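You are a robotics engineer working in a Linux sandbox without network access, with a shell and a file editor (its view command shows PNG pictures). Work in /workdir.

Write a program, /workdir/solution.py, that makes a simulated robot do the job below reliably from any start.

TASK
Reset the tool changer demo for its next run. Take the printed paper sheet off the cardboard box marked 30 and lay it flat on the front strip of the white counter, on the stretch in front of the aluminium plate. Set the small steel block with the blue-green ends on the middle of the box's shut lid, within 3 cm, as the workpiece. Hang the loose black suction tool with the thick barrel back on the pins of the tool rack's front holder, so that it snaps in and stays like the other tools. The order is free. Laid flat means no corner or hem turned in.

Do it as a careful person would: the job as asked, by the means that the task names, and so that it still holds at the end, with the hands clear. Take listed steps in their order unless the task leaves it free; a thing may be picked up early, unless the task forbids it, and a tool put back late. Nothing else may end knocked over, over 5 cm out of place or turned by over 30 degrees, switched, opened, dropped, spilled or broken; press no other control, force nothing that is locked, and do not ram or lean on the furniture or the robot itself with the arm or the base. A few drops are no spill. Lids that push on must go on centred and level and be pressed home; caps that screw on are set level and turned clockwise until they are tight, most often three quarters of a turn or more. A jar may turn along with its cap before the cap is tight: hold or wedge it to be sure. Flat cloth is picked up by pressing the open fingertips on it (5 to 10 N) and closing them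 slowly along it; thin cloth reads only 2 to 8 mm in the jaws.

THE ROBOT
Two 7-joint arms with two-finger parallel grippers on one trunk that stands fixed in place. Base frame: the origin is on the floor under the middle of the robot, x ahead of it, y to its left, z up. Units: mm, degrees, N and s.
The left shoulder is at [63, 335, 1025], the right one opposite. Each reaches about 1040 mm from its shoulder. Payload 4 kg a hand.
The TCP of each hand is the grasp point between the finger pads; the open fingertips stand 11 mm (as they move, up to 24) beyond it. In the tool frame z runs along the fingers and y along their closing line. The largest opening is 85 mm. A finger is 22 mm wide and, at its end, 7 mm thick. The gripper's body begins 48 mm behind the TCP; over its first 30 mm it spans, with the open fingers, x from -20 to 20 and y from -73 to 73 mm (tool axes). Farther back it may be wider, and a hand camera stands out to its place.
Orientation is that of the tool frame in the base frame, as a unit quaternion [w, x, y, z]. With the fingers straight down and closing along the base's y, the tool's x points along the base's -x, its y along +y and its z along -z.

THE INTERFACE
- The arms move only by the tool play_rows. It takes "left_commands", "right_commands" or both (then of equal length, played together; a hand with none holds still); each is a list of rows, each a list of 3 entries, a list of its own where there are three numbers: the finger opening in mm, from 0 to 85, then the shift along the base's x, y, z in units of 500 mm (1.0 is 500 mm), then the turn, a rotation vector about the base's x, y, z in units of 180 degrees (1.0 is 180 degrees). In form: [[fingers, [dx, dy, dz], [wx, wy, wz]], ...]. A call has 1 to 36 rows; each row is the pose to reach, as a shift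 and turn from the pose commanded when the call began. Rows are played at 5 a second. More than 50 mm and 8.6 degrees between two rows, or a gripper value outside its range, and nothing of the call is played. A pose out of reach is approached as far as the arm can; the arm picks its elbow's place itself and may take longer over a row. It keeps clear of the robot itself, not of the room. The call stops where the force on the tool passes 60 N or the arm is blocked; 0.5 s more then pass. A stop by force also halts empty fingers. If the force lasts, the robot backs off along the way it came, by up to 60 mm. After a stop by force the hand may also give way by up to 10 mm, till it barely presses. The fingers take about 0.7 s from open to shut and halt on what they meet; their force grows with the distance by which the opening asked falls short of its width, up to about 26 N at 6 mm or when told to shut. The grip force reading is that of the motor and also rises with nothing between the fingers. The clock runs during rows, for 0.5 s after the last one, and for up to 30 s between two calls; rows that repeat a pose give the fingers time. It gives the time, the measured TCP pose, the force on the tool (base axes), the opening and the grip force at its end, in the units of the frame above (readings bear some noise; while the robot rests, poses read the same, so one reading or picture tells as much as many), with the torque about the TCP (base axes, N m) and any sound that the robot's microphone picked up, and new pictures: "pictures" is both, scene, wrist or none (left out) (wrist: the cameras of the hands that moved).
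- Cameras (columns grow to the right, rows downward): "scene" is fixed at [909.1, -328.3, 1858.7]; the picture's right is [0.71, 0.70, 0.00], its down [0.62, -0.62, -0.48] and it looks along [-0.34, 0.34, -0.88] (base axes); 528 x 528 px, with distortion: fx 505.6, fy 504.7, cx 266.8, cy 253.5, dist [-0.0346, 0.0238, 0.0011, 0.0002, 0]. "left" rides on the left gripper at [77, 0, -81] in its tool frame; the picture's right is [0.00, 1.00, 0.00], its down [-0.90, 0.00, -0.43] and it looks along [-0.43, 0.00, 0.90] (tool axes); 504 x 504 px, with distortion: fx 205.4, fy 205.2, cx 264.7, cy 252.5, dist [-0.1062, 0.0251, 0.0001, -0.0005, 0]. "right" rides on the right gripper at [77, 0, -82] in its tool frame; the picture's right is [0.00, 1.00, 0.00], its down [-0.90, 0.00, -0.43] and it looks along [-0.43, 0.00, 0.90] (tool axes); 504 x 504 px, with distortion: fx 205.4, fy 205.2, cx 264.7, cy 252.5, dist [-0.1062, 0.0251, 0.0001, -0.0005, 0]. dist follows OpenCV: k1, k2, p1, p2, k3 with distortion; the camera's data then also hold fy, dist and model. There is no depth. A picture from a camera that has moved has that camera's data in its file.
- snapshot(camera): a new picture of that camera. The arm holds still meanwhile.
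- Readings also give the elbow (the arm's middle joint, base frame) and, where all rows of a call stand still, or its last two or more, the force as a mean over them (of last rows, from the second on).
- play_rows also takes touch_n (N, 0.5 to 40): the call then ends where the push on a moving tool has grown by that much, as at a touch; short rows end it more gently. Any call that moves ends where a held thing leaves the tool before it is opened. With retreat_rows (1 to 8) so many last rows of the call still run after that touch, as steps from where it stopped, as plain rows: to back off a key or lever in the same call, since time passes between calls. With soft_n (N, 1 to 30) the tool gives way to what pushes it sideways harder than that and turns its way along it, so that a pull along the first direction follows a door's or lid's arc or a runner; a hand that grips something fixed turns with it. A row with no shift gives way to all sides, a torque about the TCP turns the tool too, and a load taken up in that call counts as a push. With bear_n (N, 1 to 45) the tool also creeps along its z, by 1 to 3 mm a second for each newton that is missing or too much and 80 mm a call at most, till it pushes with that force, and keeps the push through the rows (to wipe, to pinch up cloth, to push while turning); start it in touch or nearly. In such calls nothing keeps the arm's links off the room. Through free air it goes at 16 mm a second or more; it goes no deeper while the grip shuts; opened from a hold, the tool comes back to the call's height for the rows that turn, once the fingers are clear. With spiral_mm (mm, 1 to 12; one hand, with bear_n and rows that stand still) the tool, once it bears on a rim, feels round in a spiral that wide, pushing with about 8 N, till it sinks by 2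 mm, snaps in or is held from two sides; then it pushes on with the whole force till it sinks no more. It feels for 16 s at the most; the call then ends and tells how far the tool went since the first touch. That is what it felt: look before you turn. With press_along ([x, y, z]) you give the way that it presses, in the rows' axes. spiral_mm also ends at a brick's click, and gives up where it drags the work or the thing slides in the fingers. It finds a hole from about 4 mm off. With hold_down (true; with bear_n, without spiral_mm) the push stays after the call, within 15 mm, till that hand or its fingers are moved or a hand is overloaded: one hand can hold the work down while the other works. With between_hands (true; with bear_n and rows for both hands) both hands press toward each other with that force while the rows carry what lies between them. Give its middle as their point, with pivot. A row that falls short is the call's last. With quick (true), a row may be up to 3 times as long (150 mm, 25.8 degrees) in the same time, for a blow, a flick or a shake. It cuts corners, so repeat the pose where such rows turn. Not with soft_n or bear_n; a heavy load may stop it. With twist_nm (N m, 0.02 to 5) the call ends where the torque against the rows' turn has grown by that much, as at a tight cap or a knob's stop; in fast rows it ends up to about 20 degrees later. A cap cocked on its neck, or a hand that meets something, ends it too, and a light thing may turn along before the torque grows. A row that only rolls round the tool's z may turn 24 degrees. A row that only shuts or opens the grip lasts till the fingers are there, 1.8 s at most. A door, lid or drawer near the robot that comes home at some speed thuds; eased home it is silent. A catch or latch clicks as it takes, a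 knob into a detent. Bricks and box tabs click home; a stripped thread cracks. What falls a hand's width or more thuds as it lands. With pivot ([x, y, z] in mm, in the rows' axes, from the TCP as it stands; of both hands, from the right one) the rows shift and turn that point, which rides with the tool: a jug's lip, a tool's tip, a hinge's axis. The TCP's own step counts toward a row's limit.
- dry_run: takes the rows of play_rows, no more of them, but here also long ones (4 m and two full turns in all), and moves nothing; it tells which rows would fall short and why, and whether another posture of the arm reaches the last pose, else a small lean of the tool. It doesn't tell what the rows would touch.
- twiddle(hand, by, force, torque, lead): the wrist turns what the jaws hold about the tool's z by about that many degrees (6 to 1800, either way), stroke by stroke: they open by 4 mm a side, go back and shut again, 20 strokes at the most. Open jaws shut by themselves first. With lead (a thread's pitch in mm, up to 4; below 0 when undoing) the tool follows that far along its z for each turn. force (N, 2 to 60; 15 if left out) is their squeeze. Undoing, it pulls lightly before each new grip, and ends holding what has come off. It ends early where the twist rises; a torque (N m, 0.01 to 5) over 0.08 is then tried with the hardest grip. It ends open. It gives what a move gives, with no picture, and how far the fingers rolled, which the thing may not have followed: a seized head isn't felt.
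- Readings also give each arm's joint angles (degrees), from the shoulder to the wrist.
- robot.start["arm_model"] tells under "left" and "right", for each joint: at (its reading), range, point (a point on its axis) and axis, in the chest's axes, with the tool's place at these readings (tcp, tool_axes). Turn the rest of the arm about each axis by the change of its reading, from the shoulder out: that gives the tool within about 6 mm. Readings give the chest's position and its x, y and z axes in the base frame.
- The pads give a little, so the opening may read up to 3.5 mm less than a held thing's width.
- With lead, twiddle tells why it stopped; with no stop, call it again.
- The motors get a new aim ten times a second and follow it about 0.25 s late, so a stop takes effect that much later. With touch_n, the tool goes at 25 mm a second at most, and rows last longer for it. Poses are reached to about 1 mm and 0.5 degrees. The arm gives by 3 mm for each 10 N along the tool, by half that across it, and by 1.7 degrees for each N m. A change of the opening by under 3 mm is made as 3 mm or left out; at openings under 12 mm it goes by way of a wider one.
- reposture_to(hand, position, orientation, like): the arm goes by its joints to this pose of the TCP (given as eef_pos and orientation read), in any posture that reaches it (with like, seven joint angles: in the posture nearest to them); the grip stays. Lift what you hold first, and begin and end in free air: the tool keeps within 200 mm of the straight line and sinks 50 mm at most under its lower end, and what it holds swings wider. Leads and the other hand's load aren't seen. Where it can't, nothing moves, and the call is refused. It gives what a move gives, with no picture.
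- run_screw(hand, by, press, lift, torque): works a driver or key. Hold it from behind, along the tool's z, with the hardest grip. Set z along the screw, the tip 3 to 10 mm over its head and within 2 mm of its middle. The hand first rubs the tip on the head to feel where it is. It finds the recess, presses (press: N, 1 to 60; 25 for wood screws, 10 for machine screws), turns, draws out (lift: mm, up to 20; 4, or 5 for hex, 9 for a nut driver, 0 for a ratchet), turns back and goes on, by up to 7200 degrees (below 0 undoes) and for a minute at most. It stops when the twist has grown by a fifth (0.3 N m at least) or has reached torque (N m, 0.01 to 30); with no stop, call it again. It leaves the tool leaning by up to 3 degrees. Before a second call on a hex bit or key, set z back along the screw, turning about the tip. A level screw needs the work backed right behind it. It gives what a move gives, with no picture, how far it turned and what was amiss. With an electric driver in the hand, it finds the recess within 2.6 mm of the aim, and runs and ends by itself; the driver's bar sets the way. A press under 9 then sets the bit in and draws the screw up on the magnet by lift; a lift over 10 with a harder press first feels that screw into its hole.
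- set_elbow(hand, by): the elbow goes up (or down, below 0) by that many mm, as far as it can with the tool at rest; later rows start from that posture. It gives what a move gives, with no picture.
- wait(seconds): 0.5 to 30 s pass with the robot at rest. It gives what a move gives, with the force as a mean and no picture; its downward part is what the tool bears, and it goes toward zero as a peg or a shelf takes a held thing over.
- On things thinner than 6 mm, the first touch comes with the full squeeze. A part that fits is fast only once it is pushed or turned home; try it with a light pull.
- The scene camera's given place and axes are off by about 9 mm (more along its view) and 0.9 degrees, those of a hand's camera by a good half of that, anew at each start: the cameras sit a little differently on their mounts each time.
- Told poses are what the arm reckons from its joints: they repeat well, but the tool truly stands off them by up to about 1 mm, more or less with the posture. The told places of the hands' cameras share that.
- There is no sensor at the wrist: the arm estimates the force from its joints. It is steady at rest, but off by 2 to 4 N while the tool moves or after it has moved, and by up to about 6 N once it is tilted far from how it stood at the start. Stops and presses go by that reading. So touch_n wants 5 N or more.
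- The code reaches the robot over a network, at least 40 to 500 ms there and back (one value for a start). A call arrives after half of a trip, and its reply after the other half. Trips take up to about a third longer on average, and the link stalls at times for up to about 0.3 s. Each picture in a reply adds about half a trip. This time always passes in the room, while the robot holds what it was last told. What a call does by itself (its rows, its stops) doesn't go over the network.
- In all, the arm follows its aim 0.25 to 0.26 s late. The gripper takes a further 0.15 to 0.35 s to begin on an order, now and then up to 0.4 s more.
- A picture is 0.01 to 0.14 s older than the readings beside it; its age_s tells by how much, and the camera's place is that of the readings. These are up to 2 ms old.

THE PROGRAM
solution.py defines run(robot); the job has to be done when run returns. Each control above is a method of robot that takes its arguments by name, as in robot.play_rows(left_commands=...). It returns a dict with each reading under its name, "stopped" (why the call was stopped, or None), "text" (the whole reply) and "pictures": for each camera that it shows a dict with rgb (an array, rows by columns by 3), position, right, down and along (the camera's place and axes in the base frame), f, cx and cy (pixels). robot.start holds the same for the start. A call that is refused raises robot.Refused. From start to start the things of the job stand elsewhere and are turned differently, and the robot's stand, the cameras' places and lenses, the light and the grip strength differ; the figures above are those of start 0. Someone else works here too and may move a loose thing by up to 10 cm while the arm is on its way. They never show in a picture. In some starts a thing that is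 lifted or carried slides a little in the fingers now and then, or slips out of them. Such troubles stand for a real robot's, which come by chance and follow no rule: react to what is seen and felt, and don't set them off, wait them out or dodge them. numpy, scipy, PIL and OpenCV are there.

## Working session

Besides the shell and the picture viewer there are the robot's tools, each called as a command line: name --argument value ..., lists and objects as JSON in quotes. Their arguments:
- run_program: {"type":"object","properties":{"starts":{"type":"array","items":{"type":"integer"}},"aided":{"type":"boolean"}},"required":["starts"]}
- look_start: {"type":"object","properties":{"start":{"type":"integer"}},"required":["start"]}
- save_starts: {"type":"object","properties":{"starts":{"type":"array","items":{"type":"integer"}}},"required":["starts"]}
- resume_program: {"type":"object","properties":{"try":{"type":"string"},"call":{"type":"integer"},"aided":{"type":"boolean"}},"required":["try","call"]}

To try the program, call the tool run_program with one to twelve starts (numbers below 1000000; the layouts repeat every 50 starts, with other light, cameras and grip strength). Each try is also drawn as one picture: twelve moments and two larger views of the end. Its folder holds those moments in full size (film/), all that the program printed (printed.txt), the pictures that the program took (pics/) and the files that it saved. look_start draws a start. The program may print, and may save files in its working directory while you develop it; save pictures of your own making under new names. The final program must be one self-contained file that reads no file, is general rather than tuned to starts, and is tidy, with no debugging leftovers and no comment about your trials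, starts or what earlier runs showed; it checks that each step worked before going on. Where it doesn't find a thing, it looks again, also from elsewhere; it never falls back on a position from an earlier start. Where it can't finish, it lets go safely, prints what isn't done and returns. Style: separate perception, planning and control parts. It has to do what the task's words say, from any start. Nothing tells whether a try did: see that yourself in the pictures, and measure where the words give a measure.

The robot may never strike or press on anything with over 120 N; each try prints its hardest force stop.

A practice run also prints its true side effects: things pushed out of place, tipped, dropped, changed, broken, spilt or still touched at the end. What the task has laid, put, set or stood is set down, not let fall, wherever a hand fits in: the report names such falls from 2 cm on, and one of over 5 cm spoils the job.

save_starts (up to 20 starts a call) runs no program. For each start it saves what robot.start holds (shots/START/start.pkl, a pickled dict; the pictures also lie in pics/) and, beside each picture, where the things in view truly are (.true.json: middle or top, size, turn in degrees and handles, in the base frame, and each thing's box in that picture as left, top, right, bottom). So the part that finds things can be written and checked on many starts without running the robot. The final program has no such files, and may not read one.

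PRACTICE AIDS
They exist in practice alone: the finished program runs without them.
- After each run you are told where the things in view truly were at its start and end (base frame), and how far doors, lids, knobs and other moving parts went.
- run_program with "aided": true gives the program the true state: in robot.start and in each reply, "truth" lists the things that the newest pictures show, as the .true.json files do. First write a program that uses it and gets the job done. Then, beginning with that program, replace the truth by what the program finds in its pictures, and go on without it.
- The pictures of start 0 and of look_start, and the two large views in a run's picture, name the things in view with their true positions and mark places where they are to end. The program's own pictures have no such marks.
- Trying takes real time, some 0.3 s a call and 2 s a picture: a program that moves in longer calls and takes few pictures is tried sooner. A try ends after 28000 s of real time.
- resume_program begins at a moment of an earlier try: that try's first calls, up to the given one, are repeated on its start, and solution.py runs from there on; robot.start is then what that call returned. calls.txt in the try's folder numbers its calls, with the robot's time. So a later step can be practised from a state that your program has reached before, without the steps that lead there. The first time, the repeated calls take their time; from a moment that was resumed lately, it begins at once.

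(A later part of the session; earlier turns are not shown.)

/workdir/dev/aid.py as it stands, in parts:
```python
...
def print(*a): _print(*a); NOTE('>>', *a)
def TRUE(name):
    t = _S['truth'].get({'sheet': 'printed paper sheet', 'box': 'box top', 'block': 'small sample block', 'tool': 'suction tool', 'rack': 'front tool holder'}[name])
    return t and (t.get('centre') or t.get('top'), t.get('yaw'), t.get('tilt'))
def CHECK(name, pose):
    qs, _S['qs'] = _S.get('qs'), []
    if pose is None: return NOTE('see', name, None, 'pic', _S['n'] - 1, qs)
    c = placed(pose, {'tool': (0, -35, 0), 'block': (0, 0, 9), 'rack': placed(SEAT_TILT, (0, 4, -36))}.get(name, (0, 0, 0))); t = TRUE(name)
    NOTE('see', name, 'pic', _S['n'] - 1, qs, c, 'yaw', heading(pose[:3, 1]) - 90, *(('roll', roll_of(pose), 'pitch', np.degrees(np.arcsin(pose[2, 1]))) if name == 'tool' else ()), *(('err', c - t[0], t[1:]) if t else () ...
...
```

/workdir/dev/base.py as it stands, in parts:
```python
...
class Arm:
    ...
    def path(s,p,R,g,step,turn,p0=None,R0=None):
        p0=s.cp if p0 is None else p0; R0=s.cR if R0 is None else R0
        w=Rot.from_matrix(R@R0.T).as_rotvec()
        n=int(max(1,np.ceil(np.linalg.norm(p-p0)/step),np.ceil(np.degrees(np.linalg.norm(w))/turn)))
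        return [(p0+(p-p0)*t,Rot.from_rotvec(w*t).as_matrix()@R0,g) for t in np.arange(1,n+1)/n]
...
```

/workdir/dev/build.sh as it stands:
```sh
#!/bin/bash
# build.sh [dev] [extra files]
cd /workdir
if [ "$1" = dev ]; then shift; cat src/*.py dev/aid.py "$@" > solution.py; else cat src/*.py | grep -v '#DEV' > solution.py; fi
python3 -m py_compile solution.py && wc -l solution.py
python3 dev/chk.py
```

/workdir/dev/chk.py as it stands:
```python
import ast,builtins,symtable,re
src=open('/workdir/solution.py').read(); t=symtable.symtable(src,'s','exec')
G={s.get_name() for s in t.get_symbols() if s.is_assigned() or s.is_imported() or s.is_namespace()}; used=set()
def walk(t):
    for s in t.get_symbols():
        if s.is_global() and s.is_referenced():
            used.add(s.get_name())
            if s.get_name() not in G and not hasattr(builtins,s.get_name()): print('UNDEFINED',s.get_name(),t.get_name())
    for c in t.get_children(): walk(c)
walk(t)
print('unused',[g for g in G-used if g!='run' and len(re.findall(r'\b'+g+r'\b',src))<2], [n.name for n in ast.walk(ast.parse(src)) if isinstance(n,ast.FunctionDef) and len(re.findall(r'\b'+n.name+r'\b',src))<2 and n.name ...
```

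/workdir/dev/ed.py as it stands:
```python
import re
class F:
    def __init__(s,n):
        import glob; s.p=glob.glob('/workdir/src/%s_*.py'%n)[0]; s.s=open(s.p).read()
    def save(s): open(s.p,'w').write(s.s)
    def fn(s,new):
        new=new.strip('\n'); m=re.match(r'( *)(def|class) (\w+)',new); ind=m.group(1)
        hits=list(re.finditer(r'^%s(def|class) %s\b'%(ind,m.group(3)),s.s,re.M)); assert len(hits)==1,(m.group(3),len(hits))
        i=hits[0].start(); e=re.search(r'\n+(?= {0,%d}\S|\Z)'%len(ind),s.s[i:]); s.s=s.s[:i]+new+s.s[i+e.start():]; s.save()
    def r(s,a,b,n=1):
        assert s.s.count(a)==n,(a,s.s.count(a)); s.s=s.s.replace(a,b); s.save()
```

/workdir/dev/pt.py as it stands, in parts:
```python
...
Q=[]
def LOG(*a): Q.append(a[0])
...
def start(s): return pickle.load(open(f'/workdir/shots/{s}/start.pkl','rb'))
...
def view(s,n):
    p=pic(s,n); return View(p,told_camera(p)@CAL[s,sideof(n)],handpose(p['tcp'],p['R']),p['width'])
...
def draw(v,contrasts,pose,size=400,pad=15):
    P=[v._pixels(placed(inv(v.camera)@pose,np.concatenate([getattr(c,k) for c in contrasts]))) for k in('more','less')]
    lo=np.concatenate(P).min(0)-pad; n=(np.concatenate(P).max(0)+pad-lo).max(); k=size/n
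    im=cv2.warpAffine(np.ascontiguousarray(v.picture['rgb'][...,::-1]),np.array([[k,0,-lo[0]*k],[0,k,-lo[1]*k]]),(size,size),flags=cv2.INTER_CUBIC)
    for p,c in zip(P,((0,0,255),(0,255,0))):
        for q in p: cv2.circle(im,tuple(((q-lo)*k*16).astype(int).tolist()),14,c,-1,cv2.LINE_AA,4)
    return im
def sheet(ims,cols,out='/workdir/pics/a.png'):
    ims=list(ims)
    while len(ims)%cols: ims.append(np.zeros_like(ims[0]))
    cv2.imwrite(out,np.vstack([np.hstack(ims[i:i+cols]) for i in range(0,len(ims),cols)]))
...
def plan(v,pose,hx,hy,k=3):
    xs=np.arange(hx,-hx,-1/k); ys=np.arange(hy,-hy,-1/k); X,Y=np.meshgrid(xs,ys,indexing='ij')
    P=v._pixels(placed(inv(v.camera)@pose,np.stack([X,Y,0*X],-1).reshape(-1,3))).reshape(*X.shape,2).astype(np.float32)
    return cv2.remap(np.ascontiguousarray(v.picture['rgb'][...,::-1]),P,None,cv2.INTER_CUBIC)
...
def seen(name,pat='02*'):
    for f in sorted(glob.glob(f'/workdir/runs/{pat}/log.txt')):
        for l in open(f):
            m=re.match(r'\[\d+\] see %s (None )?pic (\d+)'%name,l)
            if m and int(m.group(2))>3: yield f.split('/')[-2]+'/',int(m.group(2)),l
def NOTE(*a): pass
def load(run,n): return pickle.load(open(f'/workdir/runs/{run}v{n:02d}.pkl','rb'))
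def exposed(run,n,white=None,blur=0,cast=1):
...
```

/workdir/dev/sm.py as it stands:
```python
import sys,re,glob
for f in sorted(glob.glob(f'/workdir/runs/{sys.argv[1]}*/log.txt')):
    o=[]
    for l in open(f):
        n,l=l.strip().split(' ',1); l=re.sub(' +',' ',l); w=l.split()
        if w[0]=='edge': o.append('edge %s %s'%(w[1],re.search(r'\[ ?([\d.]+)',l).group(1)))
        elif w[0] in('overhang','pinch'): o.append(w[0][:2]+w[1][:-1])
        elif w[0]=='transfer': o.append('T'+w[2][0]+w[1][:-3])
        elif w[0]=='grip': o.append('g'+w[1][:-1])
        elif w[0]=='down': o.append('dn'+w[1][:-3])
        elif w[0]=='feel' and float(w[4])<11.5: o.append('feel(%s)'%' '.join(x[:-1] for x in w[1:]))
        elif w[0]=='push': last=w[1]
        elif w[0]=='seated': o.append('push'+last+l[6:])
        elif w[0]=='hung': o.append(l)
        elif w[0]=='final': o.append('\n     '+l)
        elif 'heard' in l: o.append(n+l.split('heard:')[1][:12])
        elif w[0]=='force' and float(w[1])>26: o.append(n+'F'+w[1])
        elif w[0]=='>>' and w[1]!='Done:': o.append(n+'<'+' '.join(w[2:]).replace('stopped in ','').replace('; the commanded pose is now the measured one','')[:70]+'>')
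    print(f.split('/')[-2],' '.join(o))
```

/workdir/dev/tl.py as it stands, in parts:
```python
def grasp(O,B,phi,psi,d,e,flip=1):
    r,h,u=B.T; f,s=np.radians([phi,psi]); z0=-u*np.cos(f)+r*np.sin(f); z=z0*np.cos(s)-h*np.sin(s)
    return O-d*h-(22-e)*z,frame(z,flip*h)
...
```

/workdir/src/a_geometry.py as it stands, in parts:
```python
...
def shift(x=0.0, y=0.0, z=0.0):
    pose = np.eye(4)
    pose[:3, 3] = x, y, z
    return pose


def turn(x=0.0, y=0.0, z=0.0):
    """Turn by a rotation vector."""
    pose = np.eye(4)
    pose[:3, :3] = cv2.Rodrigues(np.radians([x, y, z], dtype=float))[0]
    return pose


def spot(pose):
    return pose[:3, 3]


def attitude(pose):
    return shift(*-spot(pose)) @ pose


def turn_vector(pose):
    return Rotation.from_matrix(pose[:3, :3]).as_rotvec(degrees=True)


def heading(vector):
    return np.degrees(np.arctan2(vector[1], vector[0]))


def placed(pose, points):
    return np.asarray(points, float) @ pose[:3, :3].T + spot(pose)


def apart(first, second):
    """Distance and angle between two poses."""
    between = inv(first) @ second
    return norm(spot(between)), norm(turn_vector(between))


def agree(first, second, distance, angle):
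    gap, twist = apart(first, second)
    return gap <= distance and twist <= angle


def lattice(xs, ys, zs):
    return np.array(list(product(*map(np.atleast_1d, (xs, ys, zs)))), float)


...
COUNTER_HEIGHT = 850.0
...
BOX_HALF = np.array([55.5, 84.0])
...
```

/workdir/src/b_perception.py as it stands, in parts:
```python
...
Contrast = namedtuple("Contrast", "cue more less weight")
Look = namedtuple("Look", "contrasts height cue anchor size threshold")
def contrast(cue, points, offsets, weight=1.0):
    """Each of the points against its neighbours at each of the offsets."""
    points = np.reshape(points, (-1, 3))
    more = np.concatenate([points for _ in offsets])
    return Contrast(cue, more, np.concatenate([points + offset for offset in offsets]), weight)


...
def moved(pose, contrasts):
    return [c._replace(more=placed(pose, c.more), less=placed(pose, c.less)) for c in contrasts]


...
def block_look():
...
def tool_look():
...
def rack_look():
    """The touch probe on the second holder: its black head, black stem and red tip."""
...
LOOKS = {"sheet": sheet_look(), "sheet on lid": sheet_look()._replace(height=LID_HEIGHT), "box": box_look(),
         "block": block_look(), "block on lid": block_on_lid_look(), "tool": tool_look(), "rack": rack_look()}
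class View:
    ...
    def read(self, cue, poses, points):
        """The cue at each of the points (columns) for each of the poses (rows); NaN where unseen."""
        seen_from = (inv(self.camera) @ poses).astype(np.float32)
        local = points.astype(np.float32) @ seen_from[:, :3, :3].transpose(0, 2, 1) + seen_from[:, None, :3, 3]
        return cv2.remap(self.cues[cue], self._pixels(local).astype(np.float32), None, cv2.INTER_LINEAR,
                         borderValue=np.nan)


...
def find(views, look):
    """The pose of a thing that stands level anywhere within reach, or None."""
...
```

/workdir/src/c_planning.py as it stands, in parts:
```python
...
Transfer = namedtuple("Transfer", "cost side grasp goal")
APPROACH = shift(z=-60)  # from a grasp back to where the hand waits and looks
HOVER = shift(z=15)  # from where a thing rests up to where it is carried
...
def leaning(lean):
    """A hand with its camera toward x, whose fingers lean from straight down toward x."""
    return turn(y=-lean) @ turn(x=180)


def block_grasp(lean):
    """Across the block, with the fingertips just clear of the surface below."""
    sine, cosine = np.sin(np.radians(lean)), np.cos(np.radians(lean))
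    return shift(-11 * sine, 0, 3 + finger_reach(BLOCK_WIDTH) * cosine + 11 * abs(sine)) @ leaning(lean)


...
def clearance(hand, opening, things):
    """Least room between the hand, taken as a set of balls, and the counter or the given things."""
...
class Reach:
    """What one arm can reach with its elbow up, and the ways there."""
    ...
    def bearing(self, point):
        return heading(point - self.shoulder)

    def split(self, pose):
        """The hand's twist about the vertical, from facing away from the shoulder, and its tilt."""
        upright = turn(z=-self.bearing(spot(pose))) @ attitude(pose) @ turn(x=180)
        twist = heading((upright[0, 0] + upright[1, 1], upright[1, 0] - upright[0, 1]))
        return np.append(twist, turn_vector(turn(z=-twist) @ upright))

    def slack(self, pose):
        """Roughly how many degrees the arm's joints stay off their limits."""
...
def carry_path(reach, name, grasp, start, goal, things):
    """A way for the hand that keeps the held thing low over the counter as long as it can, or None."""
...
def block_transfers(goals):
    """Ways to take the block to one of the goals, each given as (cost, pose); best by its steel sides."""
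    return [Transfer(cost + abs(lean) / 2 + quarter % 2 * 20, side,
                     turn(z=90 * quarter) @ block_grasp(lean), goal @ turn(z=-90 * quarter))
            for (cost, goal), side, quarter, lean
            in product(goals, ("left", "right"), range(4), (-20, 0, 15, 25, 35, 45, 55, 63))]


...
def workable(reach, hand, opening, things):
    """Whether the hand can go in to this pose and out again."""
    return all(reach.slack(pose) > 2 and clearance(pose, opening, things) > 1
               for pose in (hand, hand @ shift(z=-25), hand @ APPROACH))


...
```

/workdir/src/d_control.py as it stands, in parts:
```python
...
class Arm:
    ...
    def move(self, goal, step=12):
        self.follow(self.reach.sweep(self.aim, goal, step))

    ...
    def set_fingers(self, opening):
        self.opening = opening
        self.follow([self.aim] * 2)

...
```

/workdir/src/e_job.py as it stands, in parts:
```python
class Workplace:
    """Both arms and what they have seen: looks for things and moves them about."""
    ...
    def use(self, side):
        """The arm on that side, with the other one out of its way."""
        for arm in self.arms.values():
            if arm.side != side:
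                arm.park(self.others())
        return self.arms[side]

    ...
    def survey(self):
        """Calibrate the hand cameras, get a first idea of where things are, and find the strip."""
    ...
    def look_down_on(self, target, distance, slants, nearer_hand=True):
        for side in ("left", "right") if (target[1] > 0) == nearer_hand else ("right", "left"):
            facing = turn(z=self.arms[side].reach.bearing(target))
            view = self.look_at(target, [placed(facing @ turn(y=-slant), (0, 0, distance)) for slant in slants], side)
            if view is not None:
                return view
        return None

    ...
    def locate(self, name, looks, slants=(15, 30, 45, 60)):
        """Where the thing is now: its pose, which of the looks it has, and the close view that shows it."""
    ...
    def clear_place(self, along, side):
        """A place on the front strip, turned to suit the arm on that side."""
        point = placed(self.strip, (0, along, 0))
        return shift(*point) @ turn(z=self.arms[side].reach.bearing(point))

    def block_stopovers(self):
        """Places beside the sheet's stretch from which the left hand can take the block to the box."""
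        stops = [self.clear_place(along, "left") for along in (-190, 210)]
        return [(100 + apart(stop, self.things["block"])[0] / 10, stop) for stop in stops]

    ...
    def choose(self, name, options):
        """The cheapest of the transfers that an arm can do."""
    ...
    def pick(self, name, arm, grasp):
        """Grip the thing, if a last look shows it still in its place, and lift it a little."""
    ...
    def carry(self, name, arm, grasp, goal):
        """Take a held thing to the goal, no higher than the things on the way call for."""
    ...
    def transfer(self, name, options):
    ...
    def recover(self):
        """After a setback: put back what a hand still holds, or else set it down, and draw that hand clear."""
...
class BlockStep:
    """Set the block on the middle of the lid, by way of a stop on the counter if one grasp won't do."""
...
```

```bash
cd /workdir; grep -E '^\[(10[1-5]|12[2-7]|14[0-3]|15[7-9]|17[0-9]|20[6-9]|21[0-3])\]' runs/030_start1004/joints.txt | sed 's/  */ /g' | awk -F'[][]' '{printf "%s: %s w%s; ", $2,$4,$9}'; echo;  grep -E '^\[(12[4-9])\]' runs/030_start1005/joints.txt | sed 's/  */ /g' | awk -F'[][]' '{printf "%s: %s w%s; ", $2,$4,$9}'; echo; grep 'see block' runs/030_start1004/log.txt | sed 's/  */ /g'; python3 - <<'E'
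exec(open('/workdir/dev/pt.py').read())
ims=[]
for r,n,l in seen('block','030_start1004'):
    if 'err' not in l: continue
    c=np.array(re.findall(r'\[([^\]]*)\] yaw',l)[0].split(),float); v=exposed(r,n)
    ims.append(draw(v,[Contrast('x',lattice((-36,36),(-36,36),0),lattice(0,0,9)[:0],1)],shift(*c),300,0))
sheet(ims,4)
E
```

```text
101:  534. -387. 891. w w 46.9; 102:  574. -278. 891. w w 16.5; 103:  574. -278. 891. w w 0.0; 104:  574. -278. 891. w w 0.0; 105:  567. -236. 949. w w 0.0; 122:  557. -326. 892. w w 46.9; 123: 684. 20. 894. w w 36.3; 124: 684. 21. 894. w w 0.0; 125: 684. 21. 894. w w 0.0; 126: 675. 25. 913. w w 0.0; 140: 731. 145. 898. w w 10.8; 141: 731. 145. 898. w w 0.0; 142: 731. 145. 898. w w 0.0; 143: 705. 145. 968. w w 0.0; 157: 743. 146. 960. w w 0.9; 158: 743. 145. 960. w w 0.0; 159: 743. 145. 960. w w 0.0; 171: 744. 186. 877. w w 66.4; 172: 744. 186. 878. w w 49.9; 173: 744. 186. 892. w w 49.9; 174: 841. 144. 960. w w 49.9; 175: 842. 145. 958. w w 49.9; 176: 841. 145. 956. w w 49.9; 177: 842. 145. 954. w w 49.9; 178: 842. 145. 954. w w 49.9; 179: 842. 145. 953. w w 49.9; 206:  690. -205. 897. w w 48.0; 207:  690. -206. 897. w w 57.2; 208:  690. -206. 897. w w 47.3; 209:  768. -198. 898. w w 47.3; 210:  768. -198. 899. w w 47.3; 211:  768. -198. 898. w w 47.3; 212:  768. -198. 898. w w 47.3; 213:  768. -198. 898. w w 47.3; 
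124:  453. -188. 892. w w 46.8; 125: 532. -75. 894. w w 36.0; 126: 532. -74. 895. w w 0.0; 127: 532. -74. 895. w w 0.0; 128: 528. -71. 915. w w 0.0; 
[10] see block pic 3 [0.64] [ 534.9 -395.4 859. ] yaw -101.91 err [0.9 0.6 0. ] (79.0, 0)
[32] see block None pic 9 [0.38]
[85] see block None pic 16 [0.3]
[92] see block pic 17 [0.91] [ 533.2 -395. 859. ] yaw -100.90 err [-0.8 1. 0. ] (79.0, 0)
[108] see block None pic 19 [0.31]
[113] see block pic 20 [0.91] [ 556.7 -331.8 859. ] yaw -90.32 err [-0.3 1.2 0. ] (90.0, 0)
[129] see block None pic 22 [0.3]
[132] see block pic 23 [0.92] [687.8 -6.4 859. ] yaw -220.59 err [0.8 0.6 0. ] (139.0, 0)
[146] see block None pic 25 [0.31]
[149] see block pic 26 [0.88] [732.9 127.8 859. ] yaw -189.12 err [-0.1 -0.2 0. ] (172.0, 0)
[163] see block None pic 28 [0.32]
[166] see block pic 29 [0.68] [749. 187.5 859. ] yaw -253.77 err [ 1. -0.5 0. ] (-82.0, 180)
[190] see block pic 31 [0.83] [839.6 145.8 927. ] yaw -90.82 err [-6.4 -0.2 0. ] (-90.0, 180)
[292] see block pic 47 [0.83] [839.4 145.3 927. ] yaw 87.53 err [-6.6 -0.7 0. ] (-90.0, 180)
```

View /workdir/pics/a.png

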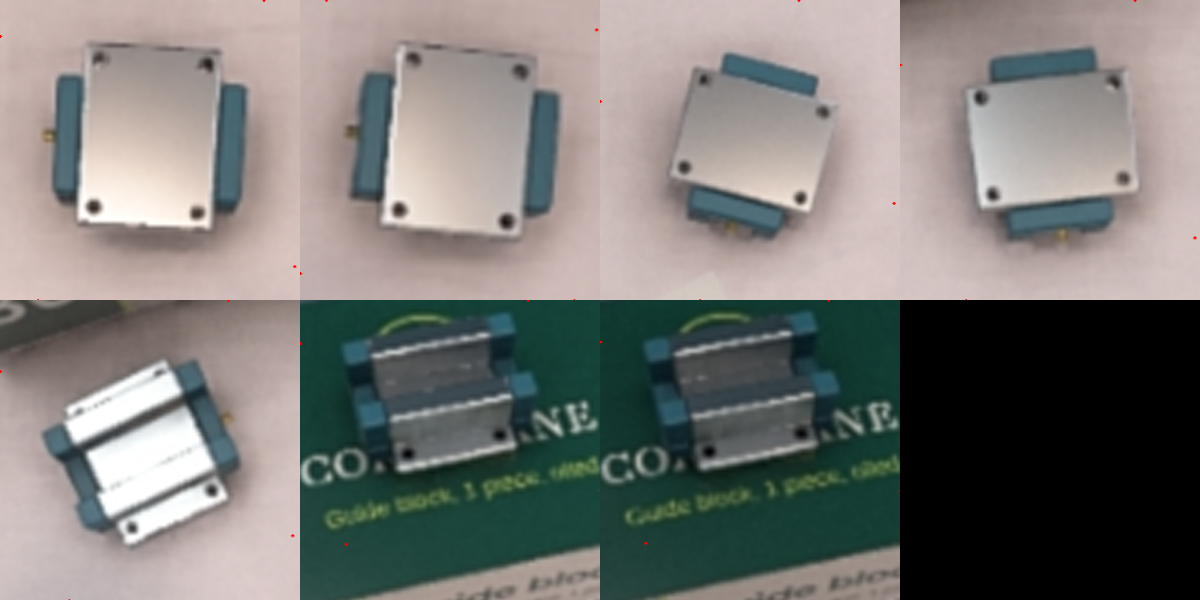

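```bash
cd /workdir; cat > dev/e6.py <<'E'
import sys; sys.path.insert(0,'/workdir/dev')
from ed import F
f=F('c')
f.r('''def tool_transfers(''','''def block_rightings(places):
    """Ways to take an overturned block by its ends and tip it past its side, so that it settles on its foot."""
    tipped = shift(z=24) @ turn(y=110) @ shift(z=-9.5)
    return [Transfer(cost / 2 + abs(abs(yaw) - 90) / 5, side,
                     turn(z=way) @ block_grasp(63), place @ turn(z=yaw) @ tipped @ turn(z=-way))
            for (cost, place), side, way, yaw in product(places, ("left", "right"), (90, -90), range(-150, 181, 30))]


def tool_transfers(''')
E
python3 dev/e6.py; cat > dev/x2.py <<'E'
def _run(robot):
    place = Workplace(robot); place.survey(); rng = np.random.default_rng(int(abs(robot.start['left_eef_pos'][0] * 10)))
    def truth():
        c, yaw, tilt = TRUE('block'); return shift(c[0], c[1], 850) @ turn(z=yaw), tilt, c
    for i in range(9):
      try:
        place.recover()
        place.look_down_on(spot(place.things['block']), 230, (15, 30, 45, 60)); place.things['block'], tilt, c = truth()
        for near, sl in ((True, (15, 30, 45, 60)), (False, (40, 50, 60))):
            v = place.look_down_on(spot(place.things['block']), 230, sl, near); CHECK('block', find([v], LOOKS['block']._replace(threshold=0)))
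        NOTE('>>', 'state', tilt, c)
        stops = [(100, place.clear_place(-100, 'left'))]
        if tilt > 170:
            place.transfer('block', block_rightings(stops) + block_transfers(stops))
        elif tilt < 10:
            o = place.choose('block', [t._replace(cost=t.cost + rng.uniform(0, 60) - 2 * abs(turn_vector(t.grasp @ turn(x=180))[:2]).max() * 0) for t in block_transfers(stops) if t.grasp[2, 2] > -0.72])
            arm = place.use(o.side); place.pick('block', arm, o.grasp); place.carry('block', arm, o.grasp, HOVER @ o.goal)
            arm.move(shift(z=75) @ arm.aim); p = spot(arm.aim)
            arm.move(shift(*p) @ turn(z=arm.reach.bearing(p) + 100) @ leaning(-rng.uniform(55, 90)), step=20)
            arm.set_fingers(80); place.engaged = place.load = None; arm.move(shift(z=60) @ arm.aim); place.things['block'] = o.goal
        else: break
      except Setback as e: print(e)
E
dev/build.sh dev dev/x2.py
```

```text
1392 solution.py
unused [] []
```

run_program --starts '[1016,1008]' --aided true

```text
start 1016: the program ran to its end; ended at 665 s after 336 calls; force stops 0; side effects: sample small tipped; sample small is still touched; sample small was dropped, not set down; picture: runs/031_start1016/film.png
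truly, at the start (base frame, mm): printed paper sheet middle [745.0, 145.0, 918.0], its own corners [[691.0, 227.0, 918.0], [692.0, 63.0, 920.0], [799.0, 63.0, 918.0], [798.0, 228.0, 919.0]], 100% lying open; counter front strip top [505.0, 170.0, 850.0], turned -90.0 degrees; small sample block middle [521.0, -83.0, 859.0], turned -63.0 degrees; box top top [746.0, 145.0, 918.0], turned -90.0 degrees; front tool holder middle [773.0, -40.0, 1028.0], turned 87.0 degrees
truly, at the end (base frame, mm): printed paper sheet middle [746.0, 146.0, 918.0], its own corners [[691.0, 228.0, 918.0], [694.0, 63.0, 920.0], [801.0, 64.0, 918.0], [798.0, 229.0, 919.0]], 100% lying open; counter front strip top [505.0, 170.0, 850.0], turned -90.0 degrees; small sample block middle [520.0, 35.0, 911.0], turned 86.0 degrees; box top top [746.0, 145.0, 918.0], turned -90.0 degrees; front tool holder middle [773.0, -40.0, 1028.0], turned 87.0 degrees; white cardboard box lid middle [742.0, 145.0, 916.0], turned to -0.0 degrees (shut 0.0, open 165.0); white cardboard box middle [746.0, 145.0, 886.0], turned -90.0 degrees; suction tool middle [670.0, -216.0, 874.0], turned -90.0 degrees; touch probe tool middle [845.0, -99.0, 1032.0], turned 87.0 degrees; brass round connector middle [899.0, 55.0, 863.0], turned 1.0 degrees; dark laptop right key middle [771.0, 338.0, 868.0], slid to -0.0 (shut 0.0, open 2.0); silver round connector middle [918.0, 54.0, 863.0], turned -5.0 degrees; demo flyer middle [485.0, -630.0, 850.0], its own corners [[400.0, -727.0, 850.0], [547.0, -742.0, 850.0], [569.0, -533.0, 850.0], [422.0, -518.0, 850.0]], 100% lying open; dark laptop end key middle [790.0, 339.0, 868.0], slid to -0.0 (shut 0.0, open 2.0); dark laptop down key middle [770.0, 356.0, 868.0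], slid to -0.0 (shut 0.0, open 2.0); grey laptop network plug middle [695.0, -427.0, 862.0], turned 1.0 degrees
truly, parts that move: white cardboard box lid turns from 0 (shut) to 165 (open) degrees: -0 at the start, -0 to -0 on the way, -0 at the end; grey laptop ctrl key slides from 0 (shut) to 2 (open) mm: -0 at the start, -0 to -0 on the way, -0 at the end; grey laptop fn key slides from 0 (shut) to 2 (open) mm: -0 at the start, -0 to -0 on the way, -0 at the end; grey laptop menu key slides from 0 (shut) to 2 (open) mm: -0 at the start, -0 to -0 on the way, -0 at the end; grey laptop alt key slides from 0 (shut) to 2 (open) mm: -0 at the start, -0 to -0 on the way, -0 at the end; grey laptop shift key slides from 0 (shut) to 2 (open) mm: -0 at the start, -0 to -0 on the way, -0 at the end; dark laptop lid turns from 0 (shut) to 138 (open) degrees: 110 at the start, 110 to 110 on the way, 110 at the end; dark laptop V key slides from 0 (shut) to 2 (open) mm: -0 at the start, -0 to -0 on the way, -0 at the end
stopped in row 7 (left hand): the held thing left the tool; the commanded pose is now the measured one
stopped in row 13 (left hand): the held thing left the tool; the commanded pose is now the measured one
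stopped in row 5 (left hand): the held thing left the tool; the commanded pose is now the measured one
a pose was out of reach
a pose was out of reach
a pose was out of reach
a pose was out of reach

start 1008: the program ran to its end; ended at 668 s after 391 calls; force stops 0; side effects: sample small tipped; sample small is still touched; picture: runs/031_start1008/film.png
truly, at the start (base frame, mm): printed paper sheet middle [845.0, 95.0, 918.0], its own corners [[791.0, 177.0, 918.0], [792.0, 13.0, 920.0], [899.0, 13.0, 918.0], [898.0, 178.0, 919.0]], 100% lying open; counter front strip top [605.0, 120.0, 850.0], turned -90.0 degrees; small sample block middle [602.0, -275.0, 859.0], turned 81.0 degrees; box top top [846.0, 95.0, 918.0], turned -90.0 degrees; front tool holder middle [873.0, -90.0, 1028.0], turned 87.0 degrees
truly, at the end (base frame, mm): printed paper sheet middle [845.0, 95.0, 918.0], its own corners [[791.0, 177.0, 918.0], [792.0, 13.0, 920.0], [899.0, 13.0, 918.0], [898.0, 178.0, 919.0]], 100% lying open; counter front strip top [605.0, 120.0, 850.0], turned -90.0 degrees; small sample block middle [588.0, -48.0, 950.0], turned -159.0 degrees; box top top [846.0, 95.0, 918.0], turned -90.0 degrees; front tool holder middle [873.0, -90.0, 1028.0], turned 87.0 degrees; white cardboard box lid middle [841.0, 95.0, 916.0], turned to -0.0 degrees (shut 0.0, open 165.0); suction tool middle [770.0, -266.0, 874.0], turned -90.0 degrees; white cardboard box middle [846.0, 95.0, 886.0], turned -90.0 degrees; touch probe tool middle [945.0, -149.0, 1032.0], turned 87.0 degrees; brass round connector middle [999.0, 5.0, 863.0], turned 1.0 degrees; silver round connector middle [1018.0, 4.0, 863.0], turned -5.0 degrees; dark laptop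 right key middle [871.0, 288.0, 868.0], slid to -0.0 (shut 0.0, open 2.0)
truly, parts that move: white cardboard box lid turns from 0 (shut) to 165 (open) degrees: -0 at the start, -0 to -0 on the way, -0 at the end; grey laptop ctrl key slides from 0 (shut) to 2 (open) mm: -0 at the start, -0 to -0 on the way, -0 at the end; dark laptop right key slides from 0 (shut) to 2 (open) mm: -0 at the start, -0 to -0 on the way, -0 at the end; grey laptop fn key slides from 0 (shut) to 2 (open) mm: -0 at the start, -0 to -0 on the way, -0 at the end; grey laptop shift key slides from 0 (shut) to 2 (open) mm: -0 at the start, -0 to -0 on the way, -0 at the end; grey laptop menu key slides from 0 (shut) to 2 (open) mm: -0 at the start, -0 to -0 on the way, -0 at the end; grey laptop caps key slides from 0 (shut) to 2 (open) mm: -0 at the start, -0 to -0 on the way, -0 at the end; grey laptop alt key slides from 0 (shut) to 2 (open) mm: -0 at the start, -0 to -0 on the way, -0 at the end
a pose was out of reach
the block is no longer where it was
a pose was out of reach
a pose was out of reach
a pose was out of reach
a pose was out of reach
a pose was out of reach
a pose was out of reach
a pose was out of reach
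```

```bash
cd /workdir; python3 dev/sm.py 031 | cut -c1-900; grep -h 'see block' runs/031*/log.txt | grep -v ', 0)$' | sed 's/  */ /g' | cut -d' ' -f5-
```

```text
031_start1008 edge 0.91 467.4 [38]<0 [602.0, -275.0, 859.0]> g46.8 [48]<pose was out of reach> dn850 [81]<0 [602.0, -275.0, 859.0]> [86]<block is no longer where it was> [101]<0 [525.0, -286.0, 859.0]> g46.8 [114]<pose was out of reach> dn850 [146]<0 [526.0, -287.0, 859.0]> g46.8 [159]<pose was out of reach> dn850 [194]<0 [527.0, -287.0, 859.0]> g50.0 [207]<pose was out of reach> dn849 [242]<0 [526.0, -288.0, 859.0]> g46.8 [255]<pose was out of reach> dn850 [288]<0 [526.0, -288.0, 859.0]> g46.8 [298]<pose was out of reach> dn849 [333]<0 [526.0, -289.0, 859.0]> g46.8 [347]<pose was out of reach> dn850 [380]<0 [527.0, -289.0, 859.0]> g46.8 [391]<pose was out of reach> 
     final [240. 45. 68.] 920.00 1.00 [-258. -143. 32.] 67 [-103. -176. -154.] 1
031_start1016 edge 0.91 367.4 [58]<0 [521.0, -83.0, 859.0]> g46.9 [66]<in row 7 (left hand): the held thing left the tool> [84]<0 [517.0, -61.0, 859.0]> g50.0 [97]<in row 13 (left hand): the held thing left the tool> [115]<0 [509.0, -24.0, 859.0]> g46.9 [127] thud [141]<0 [647.0, 13.0, 859.0]> g46.9 [166]<180 [538.0, 61.0, 859.0]> Tl50 g50.0 [177]<in row 5 (left hand): the held thing left the tool> [193]<180 [542.0, 44.0, 859.0]> Tl50 g50.0 [204]<pose was out of reach> dn850 [237]<180 [542.0, 44.0, 859.0]> Tl50 g50.0 [248]<pose was out of reach> dn849 [281]<180 [542.0, 44.0, 859.0]> Tl50 g50.0 [292]<pose was out of reach> dn850 [325]<180 [542.0, 44.0, 859.0]> Tl50 g50.0 [336]<pose was out of reach> 
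     final [241. 46. 68.] 920.00 1.00 [-226. -110. -7.] 125 [-103. -176. -154.] 1
32 [0.73] [537.1 62.3 859. ] yaw -154.66 err [-0.9 1.3 0. ] (25.0, 180)
33 [0.6] [528.4 54. 859. ] yaw -151.99 err [-9.6 -7. 0. ] (25.0, 180)
36 [0.73] [541.2 44.3 859. ] yaw 30.50 err [-0.8 0.3 0. ] (30.0, 180)
37 [0.6] [531.5 36.7 859. ] yaw 28.37 err [-10.5 -7.3 0. ] (30.0, 180)
40 [0.74] [541.8 44.3 859. ] yaw -149.56 err [-0.2 0.3 0. ] (30.0, 180)
41 [0.59] [531.8 37.6 859. ] yaw 26.92 err [-10.2 -6.4 0. ] (30.0, 180)
44 [0.74] [541. 44.3 859. ] yaw 31.05 err [-1. 0.3 0. ] (30.0, 180)
45 [0.61] [531.7 36.6 859. ] yaw 27.91 err [-10.3 -7.4 0. ] (30.0, 180)
48 [0.75] [541.3 43.8 859. ] yaw 29.33 err [-0.7 -0.2 0. ] (30.0, 180)
49 [0.58] [531.5 36.5 859. ] yaw -152.06 err [-10.5 -7.5 0. ] (30.0, 180)
```

```bash
cd /workdir; awk '{n=substr($1,2)+0} n>=193&&n<=207' runs/031_start1016/log.txt | sed 's/  */ /g' | cut -c1-260; grep -E '^\[(19[6-9]|20[0-6])\]' runs/031_start1016/joints.txt | sed 's/  */ /g'; python3 -c "
import pickle; d=pickle.load(open('/workdir/shots/1016/start.pkl','rb')); print(d['arm_model']['left']['range'])"
```

```text
[193] see block pic 37 [0.6] [531.5 36.7 859. ] yaw 28.37 err [-10.5 -7.3 0. ] (30.0, 180)
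[193] >> state 180 [542.0, 44.0, 859.0]
[194] dry_run left hand would fall short: row 14, 15 (row 14: the arm would meet the other arm; short by 9.0 mm and 16.0 degrees; no clear posture reaches the last pose from here; it does with the tool turned by [-4.0, 12.0, 8.0] degrees about the base axes)
[195] transfer 50.00 left [ -0. 9.8 22.6 -49. -49. -80. ] [499. -6.5 877.2 42.1 125.6 87.9]
[200] there block 0.80 1.65 0.78
[201] in 0.46 0.11
[202] grip 50.00
[204] play_rows left hand out of reach, approached as far as the arm can: row 17 (row 17: joint 1 at its end (1 is at the shoulder); short by 3.0 mm and 3.0 degrees)
[204] >> a pose was out of reach
[197] right [ 399. -380. 1149.] [ 17. -16. 21. 105. 4. 64. 4.] [ -47. -369. 1430.] w 85.0
[199] left [510. 99. 899.] [129. -77. 101. 134. -33. -22. 112.] [ 329. 637. 1127.] w 66.1
[201] left [538. 53. 872.] [138. -83. 102. 129. -30. -28. 113.] [ 380. 598. 1080.] w 66.1
[202] left [537. 53. 873.] [138. -83. 102. 129. -30. -28. 113.] [ 380. 598. 1080.] w 50.0
[203] left [537. 53. 888.] [138. -80. 101. 129. -32. -27. 112.] [ 377. 597. 1100.] w 50.0
[204] left [526. 34. 928.] [ 175. -65. 88. 85. -107. -91. 102.] [ 438. 349. 1209.] w 50.0
[205] left [526. 35. 928.] [ 175. -65. 88. 85. -107. -91. 102.] [ 438. 350. 1209.] w 50.0
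[206] left [537. 53. 888.] [138. -94. 88. 129. -50. -40. 137.] [378. 604. 998.] w 50.0
[[-175.0, 175.0], [-126.0, 126.0], [-175.0, 175.0], [2.0, 145.0], [-175.0, 175.0], [-117.0, 117.0], [-175.0, 175.0]]
```

```bash
cd /workdir; python3 - <<'E'
exec(open('/workdir/dev/pt.py').read())
ims=[]
L=[x[:2] for x in seen('block','031_start1016')]
for r,n in L[:2]+L[4:6]+[x[:2] for x in seen('block','031_start1008')][:2]+[('031_start1016/',k) for k in (32,33,38,49)]+[('030_start1004/',k) for k in (29,30)]:
    v=exposed(r,n); t=v.truth['small sample block']; p=shift(*t['centre'][:2],869)@turn(z=t['yaw'])
    im=plan(v,p,40,40,3); e=placed(inv(p),spot(v.camera)); cv2.putText(im,'%d %d %d'%tuple(e),(2,12),0,.4,(0,0,255)); ims.append(im)
sheet(ims,6)
E
```

```text
(no output)
```

View /workdir/pics/a.png

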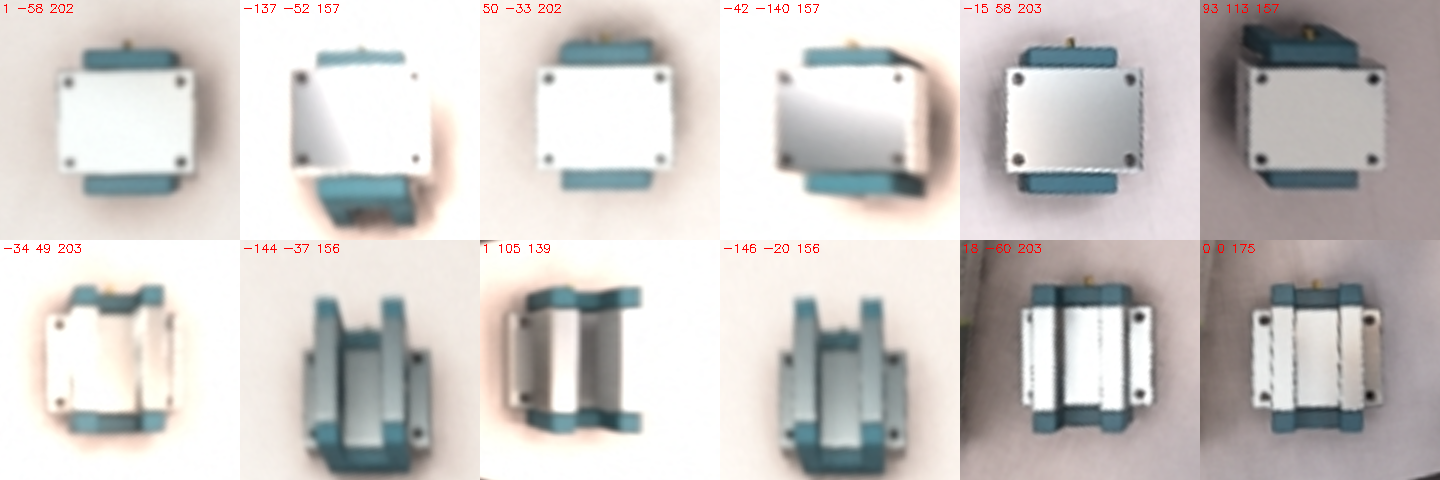

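```bash
cd /workdir; cat > dev/e6.py <<'E'
import sys; sys.path.insert(0,'/workdir/dev')
from ed import F
f=F('b')
f.r('''def block_on_lid_look(''','''def overturned_block_look():
    """On its back the block shows two rails, whose ends are brighter than the channel between them."""
    rails, channel = lattice((19.5, 22), (-11.5, 11.5), 17), lattice((19.5, 22), (-2, 2), 10)
    one_end = [
        contrast("teal", rails, [(-12, 0, 0), (22, 0, -12), np.sign(rails) * (0, 18, 0)]),
        contrast("teal", rails, [(-6, 0, 0), (6, 0, 0), np.sign(rails) * (0, 6, 0)], 0.5),
        contrast("teal", channel, [(-12, 0, 0), (14, 0, 0)], 0.5),
        Contrast("glint", rails[::2], channel[::2], 1),
        Contrast("glint", rails[1::2], channel[1::2], 1),
        Contrast("bare", lattice((8, 40), (-40, 40), 5), rails, 0.5),
    ]
    return Look(one_end + moved(turn(z=180), one_end), COUNTER_HEIGHT, "teal", (21, 0, 12), 6, 0.48)


def block_on_lid_look(''')
f.r('''         "block": block_look(), "block on lid": block_on_lid_look(), "tool": tool_look(), "rack": rack_look()}''','''         "block": block_look(), "block on lid": block_on_lid_look(), "overturned block": overturned_block_look(),
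         "tool": tool_look(), "rack": rack_look()}''')
E
python3 dev/e6.py; cat > dev/t14.py <<'E'
exec(open('/workdir/dev/pt.py').read())
import sys
look=LOOKS['overturned block']._replace(threshold=0)
if sys.argv[1]=='a':
    for r,n in [('031_start1016/',k) for k in (31,32,33,34,37,38,49)]+[('030_start1004/',k) for k in (29,30)]:
        v=exposed(r,n); t=v.truth['small sample block']; p=find([v],look); print(n,'%.2f'%Q[-1],(spot(p)-t['centre'])[:2],'%.0f'%((heading(p[:3,0])-t['yaw']+90)%180-90))
    L=[('029_start1002/',k) for k in (27,35,36)]+[('029_start1001/',k) for k in (24,28)]+[('028_start1016/',k) for k in range(4,20)]
else:
    L=[x[:2] for x in seen('block','0[23][014689]*') if x[2].strip().endswith(', 0)') and '859.' in x[2]]
q=[]
for r,n in L:
    find([exposed(r,n)],look); q.append((round(float(Q[-1]),2),r,n))
print(len(q),sorted(q)[-5:],np.median([x[0] for x in q]))
E
export OMP_NUM_THREADS=1; (python3 dev/t14.py a > /tmp/a.txt & python3 dev/t14.py b > /tmp/b.txt 2>&1; wait); cat /tmp/a.txt /tmp/b.txt
```

```text
31 0.47 [ 0.04 -0.74] 1
32 0.57 [ 0.68 -0.77] 1
33 0.51 [-5.45  0.14] -4
34 0.66 [ 1.38 -1.87] 0
37 0.51 [-6.24  0.79] -4
38 0.67 [ 0.98 -1.57] -0
49 0.50 [-5.77  0.01] -4
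29 0.51 [3.87 0.82] -2
30 0.45 [-0.11 -1.99] 0
21 [(0.33, '028_start1016/', 7), (0.33, '029_start1002/', 35), (0.35, '029_start1001/', 24), (0.35, '029_start1002/', 36), (0.39, '029_start1001/', 28)] 0.3
127 [(0.46, '030_start1004/', 23), (0.47, '024_start27/', 10), (0.47, '024_start9/', 80), (0.48, '020_start4/', 16), (0.48, '029_start1001/', 21)] 0.41
```

```bash
cd /workdir; cat > dev/e6.py <<'E'
import sys,re; sys.path.insert(0,'/workdir/dev')
from ed import F
f=F('b')
i=f.s.index('def overturned_block_look'); j=f.s.index('def block_on_lid_look'); f.s=f.s[:i]+f.s[j:]
f.r('''         "block": block_look(), "block on lid": block_on_lid_look(), "overturned block": overturned_block_look(),
         "tool": tool_look(), "rack": rack_look()}''','''         "block": block_look(), "block on lid": block_on_lid_look(), "tool": tool_look(), "rack": rack_look()}''')
f.r('''def find_box_under(''','''def is_overturned(view, block):
    """Whether the block lies on its back, so that its channel shows as a dark furrow from end to end."""
    furrows = []
    for x in (-21, 0, 21):
        section = view.read("glint", block[None], lattice((x - 1, x, x + 1), range(-13, 14), 18))
        profile = gaussian_filter1d(section.reshape(3, -1).mean(axis=0), 1)
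        rim = np.minimum(np.maximum.accumulate(profile), np.maximum.accumulate(profile[::-1])[::-1])
        furrows.append(np.max(rim - profile))
    LOG(np.median(furrows))  #DEV
    return np.median(furrows) > 0.25


def find_box_under(''')
E
python3 dev/e6.py; cat > dev/t14.py <<'E'
exec(open('/workdir/dev/pt.py').read())
import sys
look=LOOKS['block']._replace(threshold=0)
if sys.argv[1]=='a':
    for r,n in [('031_start1016/',k) for k in (31,32,33,34,37,38,49)]+[('030_start1004/',k) for k in (29,30)]:
        v=exposed(r,n); t=v.truth['small sample block']; p=find([v],look); is_overturned(v,p); print(n,np.array(Q[-2:]),(spot(p)-t['centre'])[:2],'%.0f'%((heading(p[:3,0])-t['yaw']+90)%180-90))
    sys.exit()
L=[x[:2] for x in seen('block','0[23][014689]*') if x[2].strip().endswith(', 0)') and '859.' in x[2]]
q=[]
for r,n in L:
    v=exposed(r,n); is_overturned(v,find([v],look)); q.append((round(float(np.nan_to_num(Q[-1])),2),r,n,round(float(Q[-2]),2)))
print(len(q),sorted(q)[-6:],np.median([x[0] for x in q]),sorted(x[3] for x in q)[:10])
E
export OMP_NUM_THREADS=1; (python3 dev/t14.py a > /tmp/a.txt & python3 dev/t14.py b > /tmp/b.txt 2>&1; wait); cat /tmp/a.txt /tmp/b.txt
```

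```text
31 [0.51 0.09] [-0.23 -0.42] 0
32 [0.73 0.45] [-0.86  1.25] 0
33 [0.6 0.8] [-9.64 -7.02] 3
34 [0.79 1.38] [0.27 1.47] 0
37 [0.6  0.67] [-10.52  -7.28] -2
38 [0.8  1.25] [-0.63  1.46] -1
49 [0.58 0.71] [-10.46  -7.53] -2
29 [0.68 1.1 ] [ 1.04 -0.5 ] 8
30 [0.71 0.35] [ 0.41 -0.3 ] 5
127 [(0.03, '028_start1009/', 15, 0.91), (0.03, '028_start15/', 9, 0.79), (0.05, '026_start59/', 9, 0.8), (0.06, '026_start14/', 9, 0.84), (0.06, '026_start34/', 9, 0.66), (0.08, '031_start1016/', 21, 0.71)] 0.01 [0.65, 0.66, 0.66, 0.66, 0.7, 0.71, 0.72, 0.75, 0.75, 0.78]
```

```bash
cd /workdir; cat > dev/e6.py <<'E'
import sys,re; sys.path.insert(0,'/workdir/dev')
from ed import F
f=F('b')
f.r('np.median(furrows) > 0.25','np.median(furrows) > 0.2')
f.r('(21, 0, 15), 6, 0.58)','(21, 0, 15), 6, 0.56)')
f=F('c')
f.fn('''def block_transfers(goals, quarters=range(4)):
    """Ways to take the block to one of the goals, each given as (cost, pose).

    The hand is turned on the block by one of the quarters: even ones take its steel sides, odd ones its ends.
    """
    return [Transfer(cost + abs(lean) / 2 + quarter % 2 * 20, side,
                     turn(z=90 * quarter) @ block_grasp(lean), goal @ turn(z=-90 * quarter))
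            for (cost, goal), side, quarter, lean
            in product(goals, ("left", "right"), quarters, (-20, 0, 15, 25, 35, 45, 55, 63))]
''')
f.fn('''def block_rightings(place):
    """Ways to take an overturned block by its ends and tip it past its side, so that it settles on its foot."""
    return [Transfer(-angle - lean, "right", turn(z=way) @ block_grasp(lean),
                     place @ shift(z=24) @ turn(y=angle) @ shift(z=-9.5) @ turn(z=-way))
            for way, lean, angle in product((90, -90), (63, 58), (110, 104, 98))]
''')
f=F('e')
f.fn('''    def clear_place(self, along, side, inward=0):
        """A place on the front strip, turned to suit the arm on that side."""
        point = placed(self.strip, (inward, along, 0))
        return shift(*point) @ turn(z=self.arms[side].reach.bearing(point))
''')
i=f.s.index('class BlockStep'); j=f.s.index('class ToolStep')
f.s=f.s[:i]+'''class BlockStep:
    """Set the block on the middle of the lid, by way of a stop on the counter if one grasp won't do."""

    goal = "the block is set on the middle of the box's lid"

    def __init__(self, place):
        self.place = place
        self.righting_moves_left = 7

    def advance(self):
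        place = self.place
        box, _, view = place.locate("box", ["box"], slants=(40, 50, 60))
        block = find([view], LOOKS["block on lid"])
        CHECK("block", block)  #DEV
        if block is not None and np.all(np.abs(placed(inv(box), spot(block))[:2]) < BOX_HALF + 5):
            place.things["block"] = block
            if apart(block, box)[0] < 18:
                return True
        else:
            block, _, view = place.locate("block", ["block"])
            if is_overturned(view, block) and self.righting_moves_left:
                self.turn_upright(block)
                return False
        facing = shift(*spot(box)) @ attitude(place.strip)
        on_lid = [(abs(yaw) / 5, facing @ turn(z=yaw)) for yaw in range(-45, 46, 15)]
        place.transfer("block", block_transfers(on_lid + place.block_stopovers()))
        return False

    def turn_upright(self, block):
        """For a block that has fallen on its back: lay it square before the right arm, or from there tip it over."""
        self.righting_moves_left -= 1
        ready = self.place.clear_place(-180, "right", inward=100)
        if any(agree(block @ turn(z=way), ready, 20, 20) for way in (90, -90)):
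            self.place.transfer("block", block_rightings(self.place.clear_place(-380, "right", inward=-70)))
        else:
            self.place.transfer("block", block_transfers([(0, ready)] + self.place.block_stopovers(), (1, 3)))


'''+f.s[j:]; f.save()
E
python3 dev/e6.py; cat > dev/x2.py <<'E'
def _run(robot):
    place = Workplace(robot); place.survey(); rng = np.random.default_rng(int(abs(robot.start['left_eef_pos'][0] * 10))); step = BlockStep(place)
    def truth():
        c, yaw, tilt = TRUE('block'); return shift(c[0], c[1], 850) @ turn(z=yaw), tilt, c
    for i in range(14):
      try:
        place.recover()
        place.look_down_on(spot(place.things['block']), 230, (15, 30, 45, 60)); place.things['block'], tilt, c = truth()
        NOTE('>>', 'state', tilt, c)
        if 10 < tilt < 170:
            for near, sl in ((True, (15, 30, 45, 60)), (False, (40, 50, 60))): place.look_down_on(spot(place.things['block']), 230, sl, near)
        block, _, view = place.locate('block', ['block'])
        stops = [(100, place.clear_place(-350, 'right'))]
        if is_overturned(view, block): step.turn_upright(block)
        elif tilt < 10:
            o = place.choose('block', [t._replace(cost=t.cost + rng.uniform(0, 60)) for t in block_transfers(stops) if t.grasp[2, 2] < -0.93 and t.side == 'right'])
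            arm = place.use(o.side); place.pick('block', arm, o.grasp); place.carry('block', arm, o.grasp, HOVER @ o.goal)
            arm.move(shift(z=75) @ arm.aim); p = placed(place.strip, (70, -180, 110)); a = rng.uniform(30, 75)
            with suppress(Setback): arm.move(shift(*p) @ turn(z=arm.reach.bearing(p)) @ leaning(a), step=20)
            NOTE('>>', 'drop', 'at', round(np.degrees(np.arccos((arm.aim @ inv(o.grasp))[2, 2]))))
            place.engaged = place.load = None; place.things['block'] = shift(p[0], p[1], 850); arm.set_fingers(80); arm.move(shift(z=60) @ arm.aim)
        else: break
      except Setback as e: print(e)
E
dev/build.sh dev dev/x2.py; cat > dev/t9.py <<'E'
exec(open('/workdir/dev/pt.py').read()); exec(open('/workdir/src/c_planning.py').read())
R=Reach(start(1016),'right')
for dx,dy in product((-50,0,50),(0,-100)):
    S=shift(dx,dy); things=dict(rack=S@shift(822,-68,1050.6)@turn(z=-3),box=S@shift(796,145,918),tool=S@shift(720,-251,874)@turn(z=180)); strip=S@shift(555,100,850)
    def cp(al,inw): p=placed(strip,(inw,al,0)); return shift(*p)@turn(z=R.bearing(p))
    b=cp(-180,100)@turn(z=90)
    for o in sorted(block_rightings(cp(-380,-70)),key=lambda o:o.cost):
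        a,c=b@o.grasp,o.goal@o.grasp
        if workable(R,a,66,things) and workable(R,c,66,things) and carry_path(R,'block',o.grasp,HOVER@a,HOVER@c,things): print(dx,dy,o.cost,'%.0f %.0f'%(R.slack(a@APPROACH),R.slack(c@APPROACH))); break
    else: print(dx,dy,'none',[(round(R.slack(x)),round(R.slack(x@APPROACH)),round(clearance(x,66,things))) for x in (a,c)])
E
python3 dev/t9.py
```

```text
1420 solution.py
unused [] []
-50 0 -156 3 4
-50 -100 none [(6, -6, 5), (16, 4, 11)]
0 0 -161 9 2
0 -100 none [(18, 6, 5), (8, -6, 11)]
50 0 none [(37, 25, 5), (-3, -28, 11)]
50 -100 none [(30, 18, 5), (-3, -28, 11)]
```

```bash
cd /workdir; cat > dev/t9.py <<'E'
exec(open('/workdir/dev/pt.py').read()); exec(open('/workdir/src/c_planning.py').read())
R=Reach(start(1016),'right'); print(R.upper_arm,R.forearm,R.hand)
for L in (72,68,63,58,-25,-30,-35,-40,-47):
    g=block_grasp(L) if L>0 else shift(z=35)@leaning(L)
    ok=[r for r in range(300,900,10) if workable(R,shift(63+r,-335,850)@g,66,{})]
    print(L,ok[:1],ok[-1:],clearance(shift(700,-335,850)@g,66,{}))
E
python3 dev/t9.py
```

```text
420.72814262894275 314.4576760074399 309.50247171872473
72 [640] [890] 4.320725405442772
68 [640] [890] 4.601052543959668
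63 [620] [890] 4.940335961290771
58 [600] [890] 5.264852250349463
-25 [300] [510] 14.704184227872588
-30 [300] [470] 14.548443161874843
-35 [300] [430] 14.548350792402971
-40 [300] [400] 14.703907822444194
-47 [300] [350] 15.180700356743046
```

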